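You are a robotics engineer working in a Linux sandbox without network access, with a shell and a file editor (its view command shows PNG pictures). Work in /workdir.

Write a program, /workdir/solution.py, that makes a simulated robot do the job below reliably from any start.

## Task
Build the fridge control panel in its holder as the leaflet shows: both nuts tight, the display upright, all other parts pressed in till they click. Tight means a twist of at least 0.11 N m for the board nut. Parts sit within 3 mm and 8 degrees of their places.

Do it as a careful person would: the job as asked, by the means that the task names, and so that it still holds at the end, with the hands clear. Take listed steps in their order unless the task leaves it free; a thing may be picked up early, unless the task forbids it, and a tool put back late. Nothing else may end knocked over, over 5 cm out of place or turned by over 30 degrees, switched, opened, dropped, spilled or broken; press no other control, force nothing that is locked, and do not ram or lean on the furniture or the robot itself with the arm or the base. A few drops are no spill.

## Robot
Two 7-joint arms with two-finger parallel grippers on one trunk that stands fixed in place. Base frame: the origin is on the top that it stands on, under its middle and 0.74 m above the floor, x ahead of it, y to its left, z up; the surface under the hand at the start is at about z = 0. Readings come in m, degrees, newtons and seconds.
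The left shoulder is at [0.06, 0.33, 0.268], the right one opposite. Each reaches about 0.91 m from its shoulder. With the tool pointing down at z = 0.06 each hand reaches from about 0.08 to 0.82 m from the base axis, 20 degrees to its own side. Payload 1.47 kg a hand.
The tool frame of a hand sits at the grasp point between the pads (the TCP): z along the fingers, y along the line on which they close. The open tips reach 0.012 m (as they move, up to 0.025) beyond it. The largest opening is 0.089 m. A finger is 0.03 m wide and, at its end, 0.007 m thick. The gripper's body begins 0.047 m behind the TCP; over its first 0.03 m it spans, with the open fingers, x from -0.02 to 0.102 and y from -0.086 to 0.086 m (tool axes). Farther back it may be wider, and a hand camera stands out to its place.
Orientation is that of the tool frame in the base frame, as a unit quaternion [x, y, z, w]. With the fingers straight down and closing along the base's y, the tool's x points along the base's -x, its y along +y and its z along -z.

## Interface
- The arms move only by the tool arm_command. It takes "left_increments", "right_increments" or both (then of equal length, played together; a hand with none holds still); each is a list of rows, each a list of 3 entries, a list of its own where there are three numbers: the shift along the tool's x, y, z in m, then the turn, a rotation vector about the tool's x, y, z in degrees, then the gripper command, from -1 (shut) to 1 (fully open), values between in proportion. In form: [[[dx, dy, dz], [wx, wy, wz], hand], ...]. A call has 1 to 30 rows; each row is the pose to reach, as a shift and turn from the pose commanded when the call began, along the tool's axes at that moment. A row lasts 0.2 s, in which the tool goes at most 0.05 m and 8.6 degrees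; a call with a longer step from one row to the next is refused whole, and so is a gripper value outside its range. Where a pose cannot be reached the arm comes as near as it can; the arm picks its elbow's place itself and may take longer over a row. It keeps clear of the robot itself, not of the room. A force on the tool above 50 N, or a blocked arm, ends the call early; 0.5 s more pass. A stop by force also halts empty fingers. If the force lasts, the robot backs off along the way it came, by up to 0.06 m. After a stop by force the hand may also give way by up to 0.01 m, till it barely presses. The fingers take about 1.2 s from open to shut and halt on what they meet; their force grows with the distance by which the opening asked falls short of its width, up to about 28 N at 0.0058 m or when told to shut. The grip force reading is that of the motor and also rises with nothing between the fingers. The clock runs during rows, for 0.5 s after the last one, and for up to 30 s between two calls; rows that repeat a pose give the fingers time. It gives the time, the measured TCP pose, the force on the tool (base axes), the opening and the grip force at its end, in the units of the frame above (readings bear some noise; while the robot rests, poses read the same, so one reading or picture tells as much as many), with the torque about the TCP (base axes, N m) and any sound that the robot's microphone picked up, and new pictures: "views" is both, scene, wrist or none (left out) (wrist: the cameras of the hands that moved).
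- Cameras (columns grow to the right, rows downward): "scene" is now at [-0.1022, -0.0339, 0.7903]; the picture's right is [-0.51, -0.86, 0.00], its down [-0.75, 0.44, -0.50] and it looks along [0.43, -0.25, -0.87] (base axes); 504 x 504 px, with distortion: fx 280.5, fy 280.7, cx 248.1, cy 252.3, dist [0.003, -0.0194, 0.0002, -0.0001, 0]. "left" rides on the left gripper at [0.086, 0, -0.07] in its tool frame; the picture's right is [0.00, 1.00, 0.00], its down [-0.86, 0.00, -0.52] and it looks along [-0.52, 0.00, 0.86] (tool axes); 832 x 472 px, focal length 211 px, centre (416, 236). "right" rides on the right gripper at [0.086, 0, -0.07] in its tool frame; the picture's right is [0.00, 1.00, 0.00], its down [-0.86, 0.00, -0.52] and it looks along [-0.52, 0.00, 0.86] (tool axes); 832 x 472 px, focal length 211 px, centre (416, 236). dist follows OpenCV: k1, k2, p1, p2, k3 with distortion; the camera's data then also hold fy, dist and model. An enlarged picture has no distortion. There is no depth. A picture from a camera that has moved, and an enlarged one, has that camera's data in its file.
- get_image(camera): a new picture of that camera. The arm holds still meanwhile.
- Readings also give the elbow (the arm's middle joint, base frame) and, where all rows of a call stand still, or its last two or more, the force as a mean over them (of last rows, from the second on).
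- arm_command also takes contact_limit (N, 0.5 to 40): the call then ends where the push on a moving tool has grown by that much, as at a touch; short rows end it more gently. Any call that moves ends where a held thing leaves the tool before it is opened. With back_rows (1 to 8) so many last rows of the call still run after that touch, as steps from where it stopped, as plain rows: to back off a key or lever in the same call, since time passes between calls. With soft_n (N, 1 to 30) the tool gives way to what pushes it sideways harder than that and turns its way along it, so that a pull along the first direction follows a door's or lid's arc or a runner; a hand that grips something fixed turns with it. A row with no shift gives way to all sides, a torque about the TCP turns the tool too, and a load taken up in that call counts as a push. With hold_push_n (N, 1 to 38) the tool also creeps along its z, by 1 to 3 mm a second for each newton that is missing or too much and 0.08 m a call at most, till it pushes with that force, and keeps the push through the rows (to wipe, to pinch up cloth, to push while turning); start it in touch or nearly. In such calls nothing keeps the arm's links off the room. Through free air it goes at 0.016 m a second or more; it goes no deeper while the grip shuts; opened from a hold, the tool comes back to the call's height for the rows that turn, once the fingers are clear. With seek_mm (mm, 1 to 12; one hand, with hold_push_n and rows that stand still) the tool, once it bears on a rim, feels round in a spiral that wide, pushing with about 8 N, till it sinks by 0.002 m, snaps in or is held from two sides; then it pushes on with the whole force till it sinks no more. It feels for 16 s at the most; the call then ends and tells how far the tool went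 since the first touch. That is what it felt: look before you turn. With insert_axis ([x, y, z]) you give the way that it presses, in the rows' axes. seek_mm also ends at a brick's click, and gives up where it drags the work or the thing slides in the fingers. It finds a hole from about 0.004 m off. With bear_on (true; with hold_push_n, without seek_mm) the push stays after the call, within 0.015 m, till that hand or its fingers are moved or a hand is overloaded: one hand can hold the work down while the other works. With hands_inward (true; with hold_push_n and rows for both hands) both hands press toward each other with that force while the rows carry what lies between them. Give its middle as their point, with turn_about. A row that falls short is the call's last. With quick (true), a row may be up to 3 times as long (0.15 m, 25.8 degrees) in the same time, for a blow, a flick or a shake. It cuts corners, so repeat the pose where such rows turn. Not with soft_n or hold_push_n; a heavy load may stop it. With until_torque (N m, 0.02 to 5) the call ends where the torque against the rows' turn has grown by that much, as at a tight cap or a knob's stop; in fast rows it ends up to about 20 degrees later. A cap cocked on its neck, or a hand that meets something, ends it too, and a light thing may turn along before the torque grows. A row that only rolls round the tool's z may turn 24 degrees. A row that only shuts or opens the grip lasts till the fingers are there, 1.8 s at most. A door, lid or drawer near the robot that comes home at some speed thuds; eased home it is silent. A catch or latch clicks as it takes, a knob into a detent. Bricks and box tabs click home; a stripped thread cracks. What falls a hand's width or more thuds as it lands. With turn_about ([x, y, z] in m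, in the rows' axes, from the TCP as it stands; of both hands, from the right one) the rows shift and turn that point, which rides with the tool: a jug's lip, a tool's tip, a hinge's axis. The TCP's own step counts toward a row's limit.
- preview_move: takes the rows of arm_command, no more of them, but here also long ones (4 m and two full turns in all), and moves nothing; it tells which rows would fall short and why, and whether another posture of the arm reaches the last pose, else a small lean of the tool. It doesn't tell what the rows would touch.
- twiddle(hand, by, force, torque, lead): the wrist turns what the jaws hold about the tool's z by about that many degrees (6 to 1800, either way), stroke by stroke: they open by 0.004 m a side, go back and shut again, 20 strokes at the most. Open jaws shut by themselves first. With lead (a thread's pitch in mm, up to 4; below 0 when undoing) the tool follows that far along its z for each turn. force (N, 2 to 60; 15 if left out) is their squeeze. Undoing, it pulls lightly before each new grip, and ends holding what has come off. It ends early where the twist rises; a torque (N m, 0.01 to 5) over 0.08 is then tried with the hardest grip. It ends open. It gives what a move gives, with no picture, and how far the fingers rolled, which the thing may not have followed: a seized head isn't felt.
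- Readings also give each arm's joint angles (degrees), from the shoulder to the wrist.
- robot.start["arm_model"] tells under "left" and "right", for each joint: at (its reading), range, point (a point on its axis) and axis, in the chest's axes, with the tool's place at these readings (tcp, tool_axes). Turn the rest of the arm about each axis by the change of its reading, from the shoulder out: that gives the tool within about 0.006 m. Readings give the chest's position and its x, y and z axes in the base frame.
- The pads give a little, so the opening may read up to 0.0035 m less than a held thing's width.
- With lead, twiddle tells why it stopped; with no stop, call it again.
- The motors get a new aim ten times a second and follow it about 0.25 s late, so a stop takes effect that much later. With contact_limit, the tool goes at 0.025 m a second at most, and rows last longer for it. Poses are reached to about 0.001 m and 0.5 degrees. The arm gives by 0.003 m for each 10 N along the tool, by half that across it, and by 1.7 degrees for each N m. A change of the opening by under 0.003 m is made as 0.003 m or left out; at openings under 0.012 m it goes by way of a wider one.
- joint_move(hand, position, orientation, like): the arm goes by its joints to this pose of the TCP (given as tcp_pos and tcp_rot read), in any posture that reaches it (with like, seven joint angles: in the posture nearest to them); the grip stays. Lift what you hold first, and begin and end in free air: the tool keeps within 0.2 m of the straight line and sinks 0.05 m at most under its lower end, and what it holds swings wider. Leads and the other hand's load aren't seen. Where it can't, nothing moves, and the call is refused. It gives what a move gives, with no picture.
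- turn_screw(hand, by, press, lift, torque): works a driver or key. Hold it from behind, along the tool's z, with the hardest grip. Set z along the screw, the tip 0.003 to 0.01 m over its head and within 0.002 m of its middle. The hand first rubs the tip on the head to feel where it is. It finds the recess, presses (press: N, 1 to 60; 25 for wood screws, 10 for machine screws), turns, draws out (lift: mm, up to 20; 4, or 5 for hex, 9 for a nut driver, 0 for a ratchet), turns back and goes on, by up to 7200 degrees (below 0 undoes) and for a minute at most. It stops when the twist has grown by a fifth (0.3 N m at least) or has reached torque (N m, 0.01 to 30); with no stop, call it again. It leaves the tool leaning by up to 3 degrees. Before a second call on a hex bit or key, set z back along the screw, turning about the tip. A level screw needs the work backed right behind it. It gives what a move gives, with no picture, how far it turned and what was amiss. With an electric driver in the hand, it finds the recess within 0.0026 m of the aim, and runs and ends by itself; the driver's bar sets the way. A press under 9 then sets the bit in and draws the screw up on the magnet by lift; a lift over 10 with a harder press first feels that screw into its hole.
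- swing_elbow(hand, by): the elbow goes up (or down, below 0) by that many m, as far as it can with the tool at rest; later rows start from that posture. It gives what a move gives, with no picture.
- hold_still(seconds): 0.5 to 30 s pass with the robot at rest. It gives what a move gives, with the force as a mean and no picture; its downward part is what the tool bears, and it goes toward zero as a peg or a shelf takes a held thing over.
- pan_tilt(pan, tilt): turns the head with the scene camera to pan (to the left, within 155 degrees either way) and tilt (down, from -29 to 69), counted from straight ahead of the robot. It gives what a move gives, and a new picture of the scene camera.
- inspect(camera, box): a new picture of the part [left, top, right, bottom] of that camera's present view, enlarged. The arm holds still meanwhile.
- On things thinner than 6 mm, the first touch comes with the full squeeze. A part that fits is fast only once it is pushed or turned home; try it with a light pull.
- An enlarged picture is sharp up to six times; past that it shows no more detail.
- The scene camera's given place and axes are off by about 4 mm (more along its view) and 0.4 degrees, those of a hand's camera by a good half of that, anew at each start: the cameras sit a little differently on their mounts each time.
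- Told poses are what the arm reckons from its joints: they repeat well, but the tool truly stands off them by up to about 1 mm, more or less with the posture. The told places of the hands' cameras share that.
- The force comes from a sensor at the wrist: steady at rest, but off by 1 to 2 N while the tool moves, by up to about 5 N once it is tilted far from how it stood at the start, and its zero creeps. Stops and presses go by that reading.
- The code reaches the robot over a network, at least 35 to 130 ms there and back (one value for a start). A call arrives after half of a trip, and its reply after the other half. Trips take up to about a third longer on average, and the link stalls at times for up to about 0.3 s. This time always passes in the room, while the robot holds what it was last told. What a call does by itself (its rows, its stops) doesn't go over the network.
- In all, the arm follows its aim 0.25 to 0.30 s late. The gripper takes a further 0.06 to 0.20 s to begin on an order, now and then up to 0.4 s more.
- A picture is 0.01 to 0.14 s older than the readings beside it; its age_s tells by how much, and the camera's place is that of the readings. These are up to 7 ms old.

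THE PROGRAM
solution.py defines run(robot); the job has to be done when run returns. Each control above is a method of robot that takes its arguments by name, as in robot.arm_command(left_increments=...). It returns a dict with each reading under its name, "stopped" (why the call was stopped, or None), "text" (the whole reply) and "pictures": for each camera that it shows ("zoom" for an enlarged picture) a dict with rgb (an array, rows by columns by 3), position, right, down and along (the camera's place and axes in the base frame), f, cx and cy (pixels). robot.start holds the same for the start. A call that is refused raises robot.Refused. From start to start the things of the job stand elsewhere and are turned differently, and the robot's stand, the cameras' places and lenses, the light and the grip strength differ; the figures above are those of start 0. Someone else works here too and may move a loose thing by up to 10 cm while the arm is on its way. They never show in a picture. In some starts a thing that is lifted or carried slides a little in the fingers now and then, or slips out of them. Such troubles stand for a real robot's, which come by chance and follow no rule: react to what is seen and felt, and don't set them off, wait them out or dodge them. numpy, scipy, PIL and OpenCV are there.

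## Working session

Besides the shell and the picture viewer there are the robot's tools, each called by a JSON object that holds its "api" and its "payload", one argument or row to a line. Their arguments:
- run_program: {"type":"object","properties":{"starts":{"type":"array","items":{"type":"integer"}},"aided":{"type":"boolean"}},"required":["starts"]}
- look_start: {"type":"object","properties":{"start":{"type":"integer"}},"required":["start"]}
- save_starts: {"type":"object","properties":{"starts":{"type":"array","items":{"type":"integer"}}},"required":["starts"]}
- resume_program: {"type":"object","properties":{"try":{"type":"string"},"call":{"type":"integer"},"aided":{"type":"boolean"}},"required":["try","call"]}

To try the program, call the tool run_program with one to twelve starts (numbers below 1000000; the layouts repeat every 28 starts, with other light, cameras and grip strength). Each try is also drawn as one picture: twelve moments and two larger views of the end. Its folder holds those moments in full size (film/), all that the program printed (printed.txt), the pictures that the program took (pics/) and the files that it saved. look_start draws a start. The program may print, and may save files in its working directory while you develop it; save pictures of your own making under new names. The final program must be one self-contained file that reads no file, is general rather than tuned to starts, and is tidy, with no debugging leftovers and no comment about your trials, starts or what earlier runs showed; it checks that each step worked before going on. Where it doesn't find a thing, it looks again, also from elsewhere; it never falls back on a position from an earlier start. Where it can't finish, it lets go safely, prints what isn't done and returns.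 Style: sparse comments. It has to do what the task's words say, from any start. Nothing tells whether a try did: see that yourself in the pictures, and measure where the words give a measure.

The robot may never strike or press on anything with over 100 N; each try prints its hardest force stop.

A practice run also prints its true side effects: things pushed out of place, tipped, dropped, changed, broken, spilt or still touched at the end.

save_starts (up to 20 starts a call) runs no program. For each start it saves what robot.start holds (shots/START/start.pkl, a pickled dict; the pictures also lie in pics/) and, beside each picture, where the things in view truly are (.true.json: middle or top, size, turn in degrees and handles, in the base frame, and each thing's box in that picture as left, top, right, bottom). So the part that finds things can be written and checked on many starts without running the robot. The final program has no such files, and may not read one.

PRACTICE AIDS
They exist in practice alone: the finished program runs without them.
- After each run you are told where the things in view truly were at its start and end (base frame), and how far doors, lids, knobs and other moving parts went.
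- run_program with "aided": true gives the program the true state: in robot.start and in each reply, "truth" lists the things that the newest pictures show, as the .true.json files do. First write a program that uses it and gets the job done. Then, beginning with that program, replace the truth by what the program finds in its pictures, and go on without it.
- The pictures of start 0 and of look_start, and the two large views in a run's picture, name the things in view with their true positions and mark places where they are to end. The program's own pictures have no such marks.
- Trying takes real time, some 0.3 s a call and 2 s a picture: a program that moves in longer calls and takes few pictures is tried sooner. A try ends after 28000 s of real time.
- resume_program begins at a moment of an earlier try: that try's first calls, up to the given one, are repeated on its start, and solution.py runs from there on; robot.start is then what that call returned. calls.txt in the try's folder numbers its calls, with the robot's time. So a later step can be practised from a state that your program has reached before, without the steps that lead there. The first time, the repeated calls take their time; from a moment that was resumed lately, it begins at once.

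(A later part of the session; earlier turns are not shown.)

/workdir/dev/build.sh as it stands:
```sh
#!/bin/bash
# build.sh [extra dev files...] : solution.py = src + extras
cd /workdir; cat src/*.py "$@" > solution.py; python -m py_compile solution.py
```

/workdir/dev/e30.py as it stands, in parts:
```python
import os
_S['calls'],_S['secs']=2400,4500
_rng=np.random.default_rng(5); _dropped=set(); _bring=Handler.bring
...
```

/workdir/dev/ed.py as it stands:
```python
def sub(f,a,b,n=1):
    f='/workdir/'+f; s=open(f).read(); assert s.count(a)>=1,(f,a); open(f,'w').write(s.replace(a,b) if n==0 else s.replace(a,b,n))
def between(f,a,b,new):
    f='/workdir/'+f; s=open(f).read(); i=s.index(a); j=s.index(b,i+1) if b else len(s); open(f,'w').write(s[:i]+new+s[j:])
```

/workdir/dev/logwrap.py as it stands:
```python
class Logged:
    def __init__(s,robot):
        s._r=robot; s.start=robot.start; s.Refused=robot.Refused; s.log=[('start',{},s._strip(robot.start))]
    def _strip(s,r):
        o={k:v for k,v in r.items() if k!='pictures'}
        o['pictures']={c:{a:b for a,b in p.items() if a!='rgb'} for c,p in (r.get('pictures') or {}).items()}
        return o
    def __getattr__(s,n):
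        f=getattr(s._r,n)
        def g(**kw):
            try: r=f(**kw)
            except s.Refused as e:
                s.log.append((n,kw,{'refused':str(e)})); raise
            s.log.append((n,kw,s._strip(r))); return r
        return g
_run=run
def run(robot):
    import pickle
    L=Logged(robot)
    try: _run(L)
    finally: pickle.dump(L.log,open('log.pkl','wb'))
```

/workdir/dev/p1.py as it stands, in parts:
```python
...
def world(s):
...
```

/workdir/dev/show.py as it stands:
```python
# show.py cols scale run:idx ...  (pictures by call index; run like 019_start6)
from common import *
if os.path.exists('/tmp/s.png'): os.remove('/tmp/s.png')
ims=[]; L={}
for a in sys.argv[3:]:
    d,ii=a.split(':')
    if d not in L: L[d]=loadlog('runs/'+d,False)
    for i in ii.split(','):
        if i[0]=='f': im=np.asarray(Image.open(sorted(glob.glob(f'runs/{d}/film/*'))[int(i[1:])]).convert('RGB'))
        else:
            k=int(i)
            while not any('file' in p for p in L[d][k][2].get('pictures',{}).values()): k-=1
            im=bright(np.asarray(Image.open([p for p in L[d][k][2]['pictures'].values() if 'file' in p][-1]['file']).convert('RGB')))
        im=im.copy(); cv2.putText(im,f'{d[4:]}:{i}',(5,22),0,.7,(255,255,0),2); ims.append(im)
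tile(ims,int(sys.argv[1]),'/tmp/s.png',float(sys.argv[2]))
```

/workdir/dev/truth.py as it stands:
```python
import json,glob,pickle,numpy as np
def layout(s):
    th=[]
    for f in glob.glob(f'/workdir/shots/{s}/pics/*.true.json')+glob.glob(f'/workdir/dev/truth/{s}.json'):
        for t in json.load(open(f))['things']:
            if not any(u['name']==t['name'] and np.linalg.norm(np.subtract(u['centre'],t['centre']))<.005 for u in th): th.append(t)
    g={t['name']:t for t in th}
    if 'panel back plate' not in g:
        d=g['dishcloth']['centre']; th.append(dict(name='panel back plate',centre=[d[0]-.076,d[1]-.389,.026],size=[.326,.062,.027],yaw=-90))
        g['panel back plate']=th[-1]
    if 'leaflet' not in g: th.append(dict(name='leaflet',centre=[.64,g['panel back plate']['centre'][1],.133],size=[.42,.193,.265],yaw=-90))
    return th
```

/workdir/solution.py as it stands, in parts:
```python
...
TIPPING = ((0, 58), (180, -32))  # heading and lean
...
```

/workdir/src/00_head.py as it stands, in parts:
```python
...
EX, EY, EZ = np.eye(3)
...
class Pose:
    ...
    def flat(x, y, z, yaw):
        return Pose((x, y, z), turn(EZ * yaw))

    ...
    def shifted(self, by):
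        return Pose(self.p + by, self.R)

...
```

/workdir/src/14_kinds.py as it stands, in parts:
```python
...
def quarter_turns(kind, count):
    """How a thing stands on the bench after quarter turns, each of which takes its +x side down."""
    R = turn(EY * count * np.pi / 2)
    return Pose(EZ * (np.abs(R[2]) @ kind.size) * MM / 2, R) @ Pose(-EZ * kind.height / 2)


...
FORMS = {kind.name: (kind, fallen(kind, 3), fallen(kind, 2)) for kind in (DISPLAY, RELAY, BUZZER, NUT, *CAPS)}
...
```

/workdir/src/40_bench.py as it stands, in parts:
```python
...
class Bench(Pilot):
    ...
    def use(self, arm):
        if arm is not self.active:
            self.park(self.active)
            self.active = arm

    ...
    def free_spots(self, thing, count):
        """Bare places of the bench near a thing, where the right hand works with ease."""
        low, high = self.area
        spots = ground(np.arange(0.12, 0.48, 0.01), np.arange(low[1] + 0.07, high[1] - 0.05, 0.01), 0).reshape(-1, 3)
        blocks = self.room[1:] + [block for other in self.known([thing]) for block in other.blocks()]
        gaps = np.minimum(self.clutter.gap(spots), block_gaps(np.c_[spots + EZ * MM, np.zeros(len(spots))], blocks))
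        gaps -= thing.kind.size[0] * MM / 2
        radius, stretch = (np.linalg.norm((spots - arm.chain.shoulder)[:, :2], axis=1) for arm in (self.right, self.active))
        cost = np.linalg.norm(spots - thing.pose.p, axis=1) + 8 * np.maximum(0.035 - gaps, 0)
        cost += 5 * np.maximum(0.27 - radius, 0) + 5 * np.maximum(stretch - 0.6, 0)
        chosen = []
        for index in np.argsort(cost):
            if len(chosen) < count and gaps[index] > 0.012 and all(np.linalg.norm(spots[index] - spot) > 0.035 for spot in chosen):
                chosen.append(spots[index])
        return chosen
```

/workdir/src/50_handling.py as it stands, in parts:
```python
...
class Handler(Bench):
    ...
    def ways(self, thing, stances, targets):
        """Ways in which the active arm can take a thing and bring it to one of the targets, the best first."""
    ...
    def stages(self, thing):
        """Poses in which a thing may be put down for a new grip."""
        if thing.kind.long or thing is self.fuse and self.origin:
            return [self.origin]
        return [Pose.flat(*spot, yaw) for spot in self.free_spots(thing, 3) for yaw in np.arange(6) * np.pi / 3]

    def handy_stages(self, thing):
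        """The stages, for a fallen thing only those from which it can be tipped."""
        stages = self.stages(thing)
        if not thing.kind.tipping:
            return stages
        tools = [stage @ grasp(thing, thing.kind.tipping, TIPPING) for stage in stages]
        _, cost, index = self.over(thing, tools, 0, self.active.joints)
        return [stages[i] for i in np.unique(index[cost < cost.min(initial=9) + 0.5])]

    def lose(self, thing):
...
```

```bash
cd /workdir; cat > dev/f5.py <<'E'
from p1 import *
for s in map(int,sys.argv[1:]):
    B=world(s); B.use(B.right); out=[]; t0=time.time()
    for th in [B.board]+B.nuts+[B.fuse]: th.pose=B.seats[th].pose; th.fitted=True
    for th in (B.buzzer,B.relay,B.display,*B.caps):
        if not th.pose: continue
        F=FORMS[th.kind.name]
        for f in F[1:]:
            th.kind=f; th.grip=f.tipping; hs=B.handy_stages(th); ok=0
            if hs:
                p=th.pose; th.pose=hs[0]; ok=len(B.ways(th,[TIPPING],[(st@quarter_turns(f,1)).shifted(EZ*.012) for st in B.stages(th)])); th.pose=p
            out.append(f'{f.name[:3]}{len(hs)}/{ok}')
        th.kind=F[0]
    print(s,round(time.time()-t0),*out)
E
python dev/f5.py 1 20 4 9 7 | grep -v " no "
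```

```text
1 3 buz0/0 buz0/0 rel4/6 rel4/6 dis1/6 dis1/6 ora0/0 ora0/0 blu2/10 blu2/10 gre0/0 gre0/0
20 7 buz1/5 buz1/37 rel2/7 rel3/7 dis6/5 dis6/5 ora3/4 ora2/21 blu2/8 blu2/33
4 5 buz5/2 buz5/20 rel0/0 rel0/0 dis1/6 dis1/7 blu1/9 blu1/24 gre3/4 gre3/28
9 8 buz3/10 buz3/32 rel3/5 rel4/5 dis4/12 dis5/5 ora1/9 ora1/30 blu5/10 blu5/25 gre2/5 gre2/12
7 4 buz7/5 buz7/53 rel2/6 rel2/6 dis0/0 dis0/0 ora0/0 ora0/0 blu1/1 blu1/1 gre0/0 gre0/0
```

```bash
cd /workdir; python - <<'E'
import sys; sys.path.insert(0,'dev')
from ed import *
f='src/50_handling.py'
sub(f,'''        return [Pose.flat(*spot, yaw) for spot in self.free_spots(thing, 3) for yaw in np.arange(6) * np.pi / 3]
''','''        spots, yaws = (10, 12) if thing.kind.tipping else (3, 6)
        return [Pose.flat(*spot, yaw) for spot in self.free_spots(thing, spots) for yaw in np.arange(yaws) * 2 * np.pi / yaws]
''')
sub(f,'''        return [stages[i] for i in np.unique(index[cost < cost.min(initial=9) + 0.5])]
''','''        return [stages[i] for i in list(dict.fromkeys(index[np.argsort(cost)]))[:10]]
''')
sub('src/40_bench.py',"np.linalg.norm(spots[index] - spot) > 0.035","np.linalg.norm(spots[index] - spot) > 0.05")
E
python dev/f5.py 1 20 4 9 7 | grep -v " no "; python dev/smoke.py 1 2>&1 | tail -3
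```

```text
1 36 buz10/8 buz10/22 rel10/12 rel10/16 dis2/5 dis2/5 ora9/5 ora8/17 blu2/5 blu2/17 gre2/5 gre2/17
20 45 buz10/6 buz10/31 rel10/11 rel10/15 dis10/6 dis10/6 ora10/4 ora10/40 blu10/10 blu10/31
4 39 buz10/4 buz10/37 rel6/8 rel6/9 dis9/10 dis8/11 blu10/5 blu10/19 gre10/5 gre10/17
9 53 buz10/8 buz10/24 rel10/7 rel10/7 dis10/5 dis10/6 ora10/8 ora10/20 blu10/11 blu10/53 gre10/6 gre10/49
7 28 buz10/7 buz10/72 rel10/11 rel10/11 dis1/9 dis2/13 ora1/1 ora1/5 blu1/1 blu1/5 gre2/1 gre2/5
1 done 41
```

```bash
cd /workdir; sed -i "s/_S\['calls'\],_S\['secs'\]=2400,4500/_S['calls'],_S['secs']=2600,4800/" dev/e30.py; dev/build.sh dev/spy.py dev/e30.py dev/logwrap.py; python -c "
import runpy,os
os.chdir('/tmp'); runpy.run_path('/workdir/solution.py')"; echo ok
```

```text
ok
```

{"api": "run_program", "payload": {
  "starts": [20,1,4,8,22,9],
  "aided": true
}}

```text
start 20: the program ran to its end; ended at 500 s after 358 calls; force stops 0; side effects: none; picture: runs/028_start20/film.png
truly, at the start (base frame, m): circuit board middle [0.146, -0.042, 0.025], turned -94.0 degrees; board nut middle [0.423, 0.092, 0.006], turned -93.0 degrees; board nut middle [0.538, -0.334, 0.006], turned 88.0 degrees; fuse middle [0.405, 0.005, 0.015], turned -81.0 degrees; relay middle [0.506, 0.072, 0.009], turned -99.0 degrees; buzzer middle [0.39, -0.179, 0.009], turned -40.0 degrees; number display middle [0.277, 0.089, 0.009], turned 75.0 degrees; panel cover middle [0.501, -0.128, 0.017], turned -88.0 degrees; orange key cap middle [0.269, -0.375, 0.008], turned 13.0 degrees; blue key cap middle [0.524, -0.381, 0.008], turned 24.0 degrees; leaflet middle [0.653, -0.059, 0.133], turned -91.0 degrees; fuse rest middle [0.405, 0.005, 0.007], turned -81.0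 degrees; panel back plate middle [0.315, -0.165, 0.026], turned -90.0 degrees; dishcloth middle [0.391, 0.224, 0.016], its own corners [[0.37, 0.206, 0.001], [0.388, 0.119, 0.009], [0.335, 0.232, 0.035], [0.481, 0.317, 0.001]], 32% lying open; board rest middle [0.198, -0.134, 0.006], turned -74.0 degrees
truly, at the end (base frame, m): circuit board middle [0.317, -0.164, 0.039], turned -90.0 degrees; board nut middle [0.423, 0.092, 0.006], turned -93.0 degrees; board nut middle [0.538, -0.334, 0.006], turned 88.0 degrees; fuse middle [0.405, 0.005, 0.015], turned -81.0 degrees; relay middle [0.506, 0.072, 0.009], turned -99.0 degrees; buzzer middle [0.317, -0.132, 0.038], turned 17.0 degrees; number display middle [0.277, 0.089, 0.009], turned 75.0 degrees; panel cover middle [0.501, -0.128, 0.017], turned -88.0 degrees; orange key cap middle [0.269, -0.375, 0.008], turned 13.0 degrees; blue key cap middle [0.524, -0.381, 0.008], turned 24.0 degrees; green key cap middle [0.223, -0.346, 0.008], turned 10.0 degrees; scouring block middle [0.265, 0.346, 0.039], turned 0.0 degrees; mist bottle middle [0.265, 0.417, 0.056], turned -90.0 degrees; dishcloth middle [0.391, 0.224, 0.016], its own corners [[0.37, 0.206, 0.001], [0.388, 0.119, 0.009], [0.335, 0.232, 0.035], [0.481, 0.317, 0.001]], 32% lying open; drip cup middle [0.265, 0.488, 0.022], turned -90.0 degrees; teal cleaning caddy middle [0.425, 0.477, 0.023], turned -90.0 degrees
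Trying again: the buzzer does not click.
Trying again: the back plate is not in sight.
Trying again: the back plate is not in sight.
Trying again: the back plate is not in sight.
Trying again: the back plate is not in sight.
Trying again: the back plate is not in sight.
Trying again: the back plate is not in sight.
Trying again: the back plate is not in sight.
Trying again: the back plate is not in sight.
Trying again: the back plate is not in sight.
Trying again: the back plate is not in sight.
Trying again: the back plate is not in sight.
Trying again: the back plate is not in sight.
Trying again: the back plate is not in sight.
Trying again: the back plate is not in sight.
Stopped, because the cover could not be fitted. Not fitted: nut, nut, fuse, relay, display, cover, orange cap, blue cap, green cap.

start 1: the program ran to its end; ended at 205 s after 157 calls; force stops 0; side effects: none; picture: runs/028_start1/film.png
truly, at the start (base frame, m): circuit board middle [0.106, -0.027, 0.013], turned 87.0 degrees; board nut middle [0.242, 0.005, 0.006], turned 70.0 degrees; board nut middle [0.292, -0.432, 0.006], turned -172.0 degrees; fuse middle [0.387, 0.01, 0.015], turned -90.0 degrees; relay middle [0.524, 0.032, 0.009], turned 113.0 degrees; buzzer middle [0.369, -0.16, 0.009], turned 164.0 degrees; number display middle [0.469, -0.419, 0.009], turned 106.0 degrees; panel cover middle [0.472, -0.181, 0.017], turned -92.0 degrees; orange key cap middle [0.256, -0.345, 0.008], turned -3.0 degrees; blue key cap middle [0.342, -0.396, 0.008], turned 110.0 degrees; green key cap middle [0.4, -0.407, 0.008], turned 31.0 degrees; fuse rest middle [0.388, 0.01, 0.007], turned -90.0 degrees; panel back plate middle [0.315, -0.165, 0.026], turned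 -90.0 degrees; board rest middle [0.174, -0.216, 0.006], turned -85.0 degrees; leaflet middle [0.633, -0.223, 0.133], turned -93.0 degrees; dishcloth middle [0.391, 0.224, 0.016], its own corners [[0.37, 0.205, 0.001], [0.388, 0.119, 0.009], [0.335, 0.232, 0.035], [0.481, 0.317, 0.001]], 32% lying open
truly, at the end (base frame, m): circuit board middle [0.314, -0.164, 0.039], turned -90.0 degrees; board nut middle [0.242, 0.005, 0.006], turned 70.0 degrees; board nut middle [0.292, -0.432, 0.006], turned -172.0 degrees; fuse middle [0.387, 0.01, 0.015], turned -90.0 degrees; relay middle [0.524, 0.032, 0.009], turned 113.0 degrees; buzzer middle [0.369, -0.16, 0.009], turned 164.0 degrees; number display middle [0.469, -0.419, 0.009], turned 106.0 degrees; panel cover middle [0.472, -0.181, 0.017], turned -92.0 degrees; orange key cap middle [0.256, -0.345, 0.008], turned -3.0 degrees; blue key cap middle [0.342, -0.396, 0.008], turned 110.0 degrees; green key cap middle [0.4, -0.407, 0.008], turned 31.0 degrees; scouring block middle [0.265, 0.346, 0.039], turned 0.0 degrees; mist bottle middle [0.265, 0.417, 0.056], turned -90.0 degrees; dishcloth middle [0.391, 0.224, 0.016], its own corners [[0.37, 0.205, 0.001], [0.388, 0.119, 0.009], [0.335, 0.232, 0.035], [0.481, 0.317, 0.001]], 32% lying open; drip cup middle [0.265, 0.488, 0.022], turned -90.0 degrees; teal cleaning caddy middle [0.425, 0.477, 0.023], turned -90.0 degrees
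Trying again: the board is not in the fingers.
Trying again: the board is not in the fingers.
Trying again: the back plate is not in sight.
Trying again: the back plate is not in sight.
Trying again: the back plate is not in sight.
Trying again: the back plate is not in sight.
Trying again: the back plate is not in sight.
Trying again: the back plate is not in sight.
Trying again: the back plate is not in sight.
Trying again: the back plate is not in sight.
Trying again: the back plate is not in sight.
Trying again: the back plate is not in sight.
Trying again: the back plate is not in sight.
Trying again: the back plate is not in sight.
Stopped, because the board could not be fitted. Not fitted: board, nut, nut, fuse, buzzer, relay, display, cover, orange cap, blue cap, green cap.

start 4: the program ran to its end; ended at 2047 s after 721 calls; force stops 0; side effects: none; picture: runs/028_start4/film.png
truly, at the start (base frame, m): circuit board middle [0.211, -0.189, 0.025], turned 91.0 degrees; board nut middle [0.412, 0.1, 0.006], turned 15.0 degrees; board nut middle [0.407, -0.312, 0.006], turned -53.0 degrees; fuse middle [0.292, 0.07, 0.015], turned -120.0 degrees; relay middle [0.412, -0.175, 0.009], turned 162.0 degrees; buzzer middle [0.136, -0.147, 0.009], turned 64.0 degrees; number display middle [0.467, -0.381, 0.009], turned -25.0 degrees; panel cover middle [0.489, -0.169, 0.017], turned -90.0 degrees; blue key cap middle [0.247, -0.411, 0.008], turned -97.0 degrees; green key cap middle [0.274, -0.367, 0.008], turned 64.0 degrees; leaflet middle [0.637, -0.144, 0.133], turned -91.0 degrees; panel back plate middle [0.315, -0.165, 0.026], turned -90.0 degrees; fuse rest middle [0.292, 0.07, 0.007], turned -120.0 degrees; board rest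 middle [0.221, -0.202, 0.006], turned -87.0 degrees; dishcloth middle [0.391, 0.224, 0.016], its own corners [[0.37, 0.205, 0.001], [0.388, 0.119, 0.009], [0.335, 0.232, 0.035], [0.481, 0.317, 0.001]], 32% lying open
truly, at the end (base frame, m): circuit board middle [0.315, -0.164, 0.039], turned -90.0 degrees; board nut middle [0.39, 0.076, 0.006], turned 15.0 degrees; board nut middle [0.316, -0.303, 0.034], turned -179.0 degrees; fuse middle [0.292, 0.07, 0.015], turned -120.0 degrees; relay middle [0.412, -0.175, 0.009], turned 162.0 degrees; buzzer middle [0.136, -0.147, 0.009], turned 64.0 degrees; number display middle [0.467, -0.381, 0.009], turned -25.0 degrees; panel cover middle [0.489, -0.169, 0.017], turned -90.0 degrees; orange key cap middle [0.146, -0.255, 0.008], turned 166.0 degrees; blue key cap middle [0.247, -0.411, 0.008], turned -97.0 degrees; green key cap middle [0.274, -0.367, 0.008], turned 64.0 degrees; scouring block middle [0.265, 0.346, 0.039], turned 0.0 degrees; mist bottle middle [0.265, 0.417, 0.056], turned -90.0 degrees; dishcloth middle [0.391, 0.224, 0.016], its own corners [[0.37, 0.205, 0.001], [0.388, 0.119, 0.009], [0.335, 0.232, 0.035], [0.481, 0.317, 0.001]], 32% lying open; drip cup middle [0.265, 0.488, 0.022], turned -90.0 degrees; teal cleaning caddy middle [0.425, 0.477, 0.023], turned -90.0 degrees
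Trying again: the board is not in the fingers.
Trying again: the nut is not where it was seen.
Trying again: the nut is not in the fingers.
Trying again: the nut is not in the fingers.
Trying again: the nut is not where it was seen.
Trying again: the nut is not where it was seen.
Trying again: the nut is not where it was seen.
Trying again: the nut is not where it was seen.
Trying again: the nut is not where it was seen.
Trying again: the nut is not where it was seen.
Trying again: the nut is not where it was seen.
Trying again: the nut is not where it was seen.
Trying again: the nut is not where it was seen.
Trying again: the nut is not where it was seen.
Trying again: the nut is not where it was seen.
Trying again: the nut is not where it was seen.
Trying again: the nut is not where it was seen.
Stopped, because the nut could not be fitted. Not fitted: nut, fuse, buzzer, relay, display, cover, orange cap, blue cap, green cap.

start 8: the program ran to its end; ended at 119 s after 83 calls; force stops 0; side effects: none; picture: runs/028_start8/film.png
truly, at the start (base frame, m): circuit board middle [0.222, -0.26, 0.025], turned -90.0 degrees; board nut middle [0.396, -0.378, 0.006], turned 5.0 degrees; fuse middle [0.374, -0.051, 0.015], turned -61.0 degrees; relay middle [0.151, -0.087, 0.009], turned 11.0 degrees; buzzer middle [0.205, -0.069, 0.009], turned 5.0 degrees; number display middle [0.196, -0.525, 0.009], turned 91.0 degrees; panel cover middle [0.453, -0.332, 0.017], turned -91.0 degrees; orange key cap middle [0.167, -0.297, 0.008], turned -64.0 degrees; blue key cap middle [0.371, -0.303, 0.008], turned 172.0 degrees; green key cap middle [0.206, -0.462, 0.008], turned 82.0 degrees; panel back plate middle [0.315, -0.265, 0.026], turned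 -90.0 degrees; board rest middle [0.222, -0.26, 0.006], turned -90.0 degrees; fuse rest middle [0.375, -0.051, 0.007], turned -61.0 degrees; dishcloth middle [0.391, 0.124, 0.016], its own corners [[0.37, 0.105, 0.001], [0.388, 0.019, 0.009], [0.335, 0.132, 0.035], [0.481, 0.217, 0.001]], 32% lying open; leaflet middle [0.64, -0.233, 0.133], turned -94.0 degrees; scouring block middle [0.265, 0.246, 0.039], turned 0.0 degrees
truly, at the end (base frame, m): circuit board middle [0.26, -0.26, 0.02], turned -90.0 degrees; board nut middle [0.058, -0.13, 0.006], turned 177.0 degrees; board nut middle [0.396, -0.378, 0.006], turned 5.0 degrees; fuse middle [0.374, -0.051, 0.015], turned -61.0 degrees; relay middle [0.151, -0.087, 0.009], turned 11.0 degrees; buzzer middle [0.205, -0.069, 0.009], turned 5.0 degrees; number display middle [0.196, -0.525, 0.009], turned 91.0 degrees; panel cover middle [0.453, -0.332, 0.017], turned -91.0 degrees; orange key cap middle [0.167, -0.297, 0.008], turned -64.0 degrees; blue key cap middle [0.371, -0.303, 0.008], turned 172.0 degrees; green key cap middle [0.206, -0.462, 0.008], turned 82.0 degrees; mist bottle middle [0.265, 0.317, 0.056], turned -90.0 degrees; scouring block middle [0.265, 0.246, 0.039], turned 0.0 degrees; drip cup middle [0.265, 0.388, 0.022], turned -90.0 degrees; teal cleaning caddy middle [0.425, 0.377, 0.023], turned -90.0 degrees; handle divider middle [0.41, 0.555, 0.069], turned -90.0 degrees
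Trying again: the board is not in the fingers.
Trying again: the board is out of reach.
Trying again: the board is out of reach.
Trying again: the board is out of reach.
Trying again: the board is out of reach.
Trying again: the board is out of reach.
Trying again: the board is out of reach.
Trying again: the board is out of reach.
Trying again: the board is out of reach.
Trying again: the board is out of reach.
Trying again: the board is out of reach.
Trying again: the board is out of reach.
Trying again: the board is out of reach.
Trying again: the board is out of reach.
Stopped, because the board could not be fitted. Not fitted: board, nut, nut, fuse, buzzer, relay, display, cover, orange cap, blue cap, green cap.

start 22: the program ran to its end; ended at 1089 s after 649 calls; force stops 0; side effects: none; picture: runs/028_start22/film.png
truly, at the start (base frame, m): circuit board middle [0.2, -0.126, 0.025], turned -92.0 degrees; board nut middle [0.274, 0.086, 0.006], turned 123.0 degrees; fuse middle [0.36, 0.062, 0.015], turned -84.0 degrees; relay middle [0.23, 0.162, 0.009], turned 110.0 degrees; buzzer middle [0.138, -0.124, 0.009], turned 148.0 degrees; number display middle [0.204, -0.335, 0.009], turned 106.0 degrees; panel cover middle [0.482, -0.201, 0.017], turned -92.0 degrees; orange key cap middle [0.319, -0.392, 0.008], turned -27.0 degrees; blue key cap middle [0.416, -0.071, 0.008], turned 121.0 degrees; green key cap middle [0.271, -0.374, 0.008], turned -161.0 degrees; leaflet middle [0.641, -0.095, 0.133], turned -88.0 degrees; fuse rest middle [0.361, 0.062, 0.007], turned -84.0 degrees; panel back plate middle [0.315, -0.165, 0.026], turned -90.0 degrees; board rest middle [0.2, -0.126, 0.006], turned -92.0 degrees; dishcloth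 middle [0.391, 0.224, 0.016], its own corners [[0.37, 0.206, 0.001], [0.388, 0.119, 0.009], [0.335, 0.232, 0.035], [0.481, 0.317, 0.001]], 32% lying open
truly, at the end (base frame, m): circuit board middle [0.315, -0.165, 0.039], turned -90.0 degrees; board nut middle [0.315, -0.027, 0.034], turned 79.0 degrees; board nut middle [0.315, -0.303, 0.034], turned 130.0 degrees; fuse middle [0.349, 0.027, 0.003], turned -44.0 degrees; relay middle [0.23, 0.162, 0.009], turned 110.0 degrees; buzzer middle [0.138, -0.124, 0.009], turned 148.0 degrees; number display middle [0.204, -0.335, 0.009], turned 106.0 degrees; panel cover middle [0.482, -0.201, 0.017], turned -92.0 degrees; orange key cap middle [0.319, -0.392, 0.008], turned -27.0 degrees; blue key cap middle [0.416, -0.071, 0.008], turned 121.0 degrees; green key cap middle [0.271, -0.374, 0.008], turned -161.0 degrees; scouring block middle [0.265, 0.346, 0.039], turned 0.0 degrees; mist bottle middle [0.265, 0.417, 0.056], turned -90.0 degrees; dishcloth middle [0.391, 0.224, 0.016], its own corners [[0.37, 0.206, 0.001], [0.388, 0.119, 0.009], [0.335, 0.232, 0.035], [0.481, 0.317, 0.001]], 32% lying open; panel back plate middle [0.315, -0.165, 0.026], turned -90.0 degrees; drip cup middle [0.265, 0.488, 0.022], turned -90.0 degrees
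Trying again: the board is not in the fingers.
Trying again: the nut is not in the fingers.
Trying again: the fingers do not get round the nut.
Trying again: the fingers do not get round the nut.
Trying again: there is no free way for the right arm.
Trying again: the nut is not in the fingers.
Trying again: the fuse is not in the fingers.
Trying again: the fuse is not where it was seen.
Trying again: the fuse is not where it was seen.
Trying again: the fuse is not where it was seen.
Trying again: the fuse is out of reach.
Trying again: the fuse is out of reach.
Trying again: the fuse is out of reach.
Trying again: the fuse is out of reach.
Trying again: the fuse is out of reach.
Trying again: the fuse is not where it was seen.
Trying again: the fuse is not where it was seen.
Trying again: the fuse is out of reach.
Trying again: the fuse is out of reach.
Trying again: the fuse is out of reach.
Stopped, because the fuse could not be fitted. Not fitted: fuse, buzzer, relay, display, cover, orange cap, blue cap, green cap.

start 9: the program ran to its end; ended at 1072 s after 634 calls; force stops 0; side effects: none; picture: runs/028_start9/film.png
truly, at the start (base frame, m): circuit board middle [0.173, -0.644, 0.013], turned -15.0 degrees; board nut middle [0.208, -0.21, 0.006], turned -152.0 degrees; board nut middle [0.159, -0.493, 0.006], turned -127.0 degrees; fuse middle [0.393, -0.202, 0.015], turned -72.0 degrees; relay middle [0.443, -0.131, 0.009], turned -63.0 degrees; buzzer middle [0.23, -0.119, 0.009], turned 97.0 degrees; number display middle [0.158, -0.26, 0.009], turned 79.0 degrees; panel cover middle [0.48, -0.365, 0.017], turned -90.0 degrees; orange key cap middle [0.413, -0.279, 0.008], turned 8.0 degrees; blue key cap middle [0.488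, -0.589, 0.008], turned 153.0 degrees; green key cap middle [0.418, -0.564, 0.008], turned -154.0 degrees; dishcloth middle [0.391, 0.024, 0.016], its own corners [[0.37, 0.005, 0.001], [0.388, -0.081, 0.009], [0.335, 0.032, 0.035], [0.481, 0.117, 0.001]], 32% lying open; scouring block middle [0.265, 0.146, 0.039], turned 0.0 degrees; fuse rest middle [0.393, -0.202, 0.007], turned -72.0 degrees; board rest middle [0.22, -0.365, 0.006], turned -90.0 degrees; mist bottle middle [0.265, 0.217, 0.056], turned -90.0 degrees
truly, at the end (base frame, m): circuit board middle [0.316, -0.366, 0.039], turned -90.0 degrees; board nut middle [0.316, -0.503, 0.034], turned 118.0 degrees; board nut middle [0.316, -0.227, 0.034], turned -40.0 degrees; fuse middle [0.375, -0.219, 0.003], turned -72.0 degrees; relay middle [0.443, -0.131, 0.009], turned -63.0 degrees; buzzer middle [0.23, -0.119, 0.009], turned 97.0 degrees; number display middle [0.158, -0.26, 0.009], turned 79.0 degrees; panel cover middle [0.48, -0.365, 0.017], turned -90.0 degrees; orange key cap middle [0.413, -0.279, 0.008], turned 8.0 degrees; blue key cap middle [0.488, -0.589, 0.008], turned 153.0 degrees; green key cap middle [0.418, -0.564, 0.008], turned -154.0 degrees; handle divider middle [0.41, 0.455, 0.069], turned -90.0 degrees; mist bottle middle [0.265, 0.217, 0.056], turned -90.0 degrees; scrubbing brush middle [0.265, 0.43, 0.039], turned -90.0 degrees; drip cup middle [0.265, 0.288, 0.022], turned -90.0 degrees; teal cleaning caddy middle [0.425, 0.277, 0.023], turned -90.0 degrees
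Trying again: the board is not where it was seen.
Trying again: the board is not in the fingers.
Trying again: the nut is not in the fingers.
Trying again: the nut is not in the fingers.
Trying again: the fuse is not in the fingers.
Trying again: the fuse is not where it was seen.
Trying again: the fuse needs another grip.
Trying again: the fuse is out of reach.
Trying again: the fuse is out of reach.
Trying again: the fuse is out of reach.
Trying again: the fuse is out of reach.
Trying again: the fuse is out of reach.
Trying again: the fuse is out of reach.
Trying again: the fuse is out of reach.
Trying again: the fuse is out of reach.
Trying again: the fuse is out of reach.
Trying again: the fuse is out of reach.
Trying again: the fuse is out of reach.
Stopped, because the fuse could not be fitted. Not fitted: fuse, buzzer, relay, display, cover, orange cap, blue cap, green cap.
```

```bash
cd /workdir; cat > dev/tr.sh <<'E'
#!/bin/bash
# tr.sh run from to
awk -v a=$2 -v b=$3 '$1>=a && $1<=b' /workdir/runs/$1/trace.txt | grep -v "fit aim\|stroke" | sed -E 's/ TRUE err/ e/; s/ tilt0.0//; s/ +/ /g; s/ m0.60//; s/ t[0-9]+ / /' | cut -c1-${4:-150}
E
chmod +x dev/tr.sh; dev/tr.sh 028_start1 50 100; echo; dev/tr.sh 028_start4 335 450; echo; dev/tr.sh 028_start8 45 60; echo;  dev/tr.sh 028_start22 90 150
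```

```text
 52 search board [120.9 -40.7 0.5] e[-1.2 0.3 0.5] yaw0.2 tilt0 z[0.0, 0.026]
 58 fit measure_plate pin/plate s0.74 n491 d[-0.3 0.1 0.6] r[0. 0. 0.] 
 62 best sight board s0.87 m0.97 n865 d[2.1 0.8 0.3] tilt0.5 e[1. 1.1 0.8] yaw0.0 tilt0 z[0.0, 0.026]
 67 sink -0.0 of 18 F[-0.1 -0.2 0.3]
 69 take == board right o30.1 lean1 q[ 64. -18. 16. 162. 8. 34. -12.]
 72 fit measure_hold board s0.88 n643 d[-0.7 -0. -2. ] r[ 0. -0.3 0. ] e[ 1. -0.5 2. ] yaw-0.1 tilt0 z[0.047, 0.074]
 77 fit measure_hold board s0.88 n645 d[-0.1 -0. -0.1] r[-0.1 -0. 0. ] e[0.9 0.3 1.4] yaw-0.1 tilt1 z[0.04, 0.069]
 79 STOP arm_command stopped in row 18 (right hand): the held thing left the tool; the commanded pose is now the measured one
 80 sink 0.0 of 18 F[ 0.1 -0.1 0. ]
 80 RAISE fit Trouble the board is not in the fingers
 92 search board [ 315.6 -167.2 18. ] e[ 1.1 -2.7 -8. ] yaw-0.5 tilt0 z[0.026, 0.052]
 97 fit measure_plate pin/plate s0.34 n432 d[2. 3.9 0. ] r[0. 0. 1.3] 
 97 RAISE fit Trouble the back plate is not in sight

 335 RAISE stand_up Trouble the nut is not where it was seen
 362 search nut [389.3 75.6 0. ] e[-0.7 -0.4 -0.5] yaw0.0 tilt0 z[0.0, 0.011]
 366 RAISE stand_up Trouble the nut is not where it was seen
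 394 search nut [390.2 76. 0. ] e[ 0.2 -0. -0.5] yaw0.0 tilt0 z[0.0, 0.011]
 398 RAISE stand_up Trouble the nut is not where it was seen
 426 search nut [390.1 76. 0. ] e[ 0.1 -0. -0.5] yaw0.0 tilt0 z[0.0, 0.011]
 430 RAISE stand_up Trouble the nut is not where it was seen

 45 DROPPED board
 45 RAISE fit Trouble the board is not in the fingers
 55 search board [ 253.9 -260.2 8.4] e[-0.9 -0.2 0.3] yaw0.2 tilt24 z[0.0, 0.041]
 58 RAISE fit Trouble the board is out of reach
 60 RAISE fit Trouble the board is out of reach

 91 refine board s0.89 n824 d[ 0.1 -0.6 0.8] tilt0.3 e[ 0.4 -0.5 0.8] yaw-0.1 tilt0 z[0.026, 0.052]
 97 best sight nut s0.96 n106 d[ 0.1 -0. 0. ] e[-0.2 0.1 -0.5] yaw0.0 tilt0 z[0.0, 0.011]
 99 sink 0.5 of 18 F[0. 0.1 0. ]
 101 take == nut right o20.0 lean20 q[ 31. -1. 15. 152. -172. -49. -170.]
 103 DROPPED nut
 103 RAISE put_down Trouble the nut is not in the fingers
 111 search nut [ 157.8 -227.6 0. ] e[-0.2 -0.6 -0.5] yaw0.0 tilt0 z[0.0, 0.011]
 116 stand_up 
 122 best sight nut s0.91 n106 d[-0.3 0.5 0. ] e[ 0. -0.2 -0.5] yaw0.0 tilt0 z[0.0, 0.011]
 128 sink 8.9 of 18 F[0.1 0.1 3.8]
 128 RAISE take Trouble the fingers do not get round the nut
 134 stand_up 
 139 best sight nut s0.91 n106 d[-0.5 0.7 0. ] e[ 0.4 0. -0.5] yaw0.0 tilt0 z[0.0, 0.011]
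 142 sink 8.7 of 18 F[-0.1 0.1 0.7]
 142 RAISE take Trouble the fingers do not get round the nut
 148 stand_up 
```

```bash
cd /workdir; dev/tr.sh 028_start22 540 650 | grep -v "stand_up $" | head -24;  dev/tr.sh 028_start4 95 125 | head -8; python dev/show.py 2 0.5 028_start4:366,398 028_start8:55 028_start22:$(grep -a "search fuse" runs/028_start22/trace.txt | head -1 | awk '{print $1}')
```

```text
 543 search fuse [361.1 59.8 11.8] e[12.1 32.8 11.8] yaw-43.6 tilt152 z[-0.001, 0.008]
 550 best sight fuse s0.62 n96 d[-4.8 -1.6 0. ] e[-3.2 3.1 11.8] yaw-0.2 tilt152 z[-0.001, 0.008]
 552 sink -0.7 of 18 F[ 0.2 0.3 -0.1]
 554 RAISE take Trouble the fuse is not where it was seen
 559 search fuse [359.8 60.1 11.8] e[10.8 33.1 11.8] yaw-42.1 tilt152 z[-0.001, 0.008]
 566 best sight fuse s0.53 n96 d[-4.6 -2.7 0. ] e[-2.3 1.1 11.8] yaw-0.3 tilt152 z[-0.001, 0.008]
 570 sink 0.1 of 18 F[ 0. 0.4 -0.1]
 572 RAISE take Trouble the fuse is not where it was seen
 577 search fuse [360.1 60.4 11.8] e[11.1 33.4 11.8] yaw-40.5 tilt152 z[-0.001, 0.008]
 580 RAISE stand_up Trouble the fuse is not where it was seen
 583 search fuse [ 555.3 -235. 0. ] e[ 206.3 -262. 0. ] yaw-44.6 tilt152 z[-0.001, 0.008]
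 590 RAISE fit Trouble the fuse is out of reach
 597 RAISE fit Trouble the fuse is out of reach
 601 RAISE fit Trouble the fuse is out of reach
 608 RAISE fit Trouble the fuse is out of reach
 615 RAISE fit Trouble the fuse is out of reach
 618 RAISE stand_up Trouble the fuse is not where it was seen
 621 search fuse [ 557.2 -295.1 0. ] e[ 208.2 -322.1 0. ] yaw-42.4 tilt152 z[-0.001, 0.008]
 625 RAISE stand_up Trouble the fuse is not where it was seen
 629 search fuse [ 319.8 -342.9 0. ] e[ -29.2 -369.9 -0. ] yaw53.7 tilt152 z[-0.001, 0.008]
 634 RAISE fit Trouble the fuse is out of reach
 641 RAISE fit Trouble the fuse is out of reach
 648 RAISE fit Trouble the fuse is out of reach
 96 sink 0.6 of 18 F[-0.1 0. -0.1]
 98 RAISE take Trouble the nut is not where it was seen
 104 search nut [ 370.4 -373.9 0. ] e[-0.6 -0.9 -0.5] yaw0.0 tilt0 z[0.0, 0.011]
 108 stand_up 
 111 best sight nut s0.92 n106 d[-0.7 0.2 0. ] e[ 0.5 -0.7 -0.5] yaw0.0 tilt0 z[0.0, 0.011]
 116 sink -0.3 of 18 F[-0.1 -0.2 0. ]
 118 take == nut right o19.9 lean0 q[-24. -17. 18. 159. 8. 38. 91.]
 120 DROPPED nut
```

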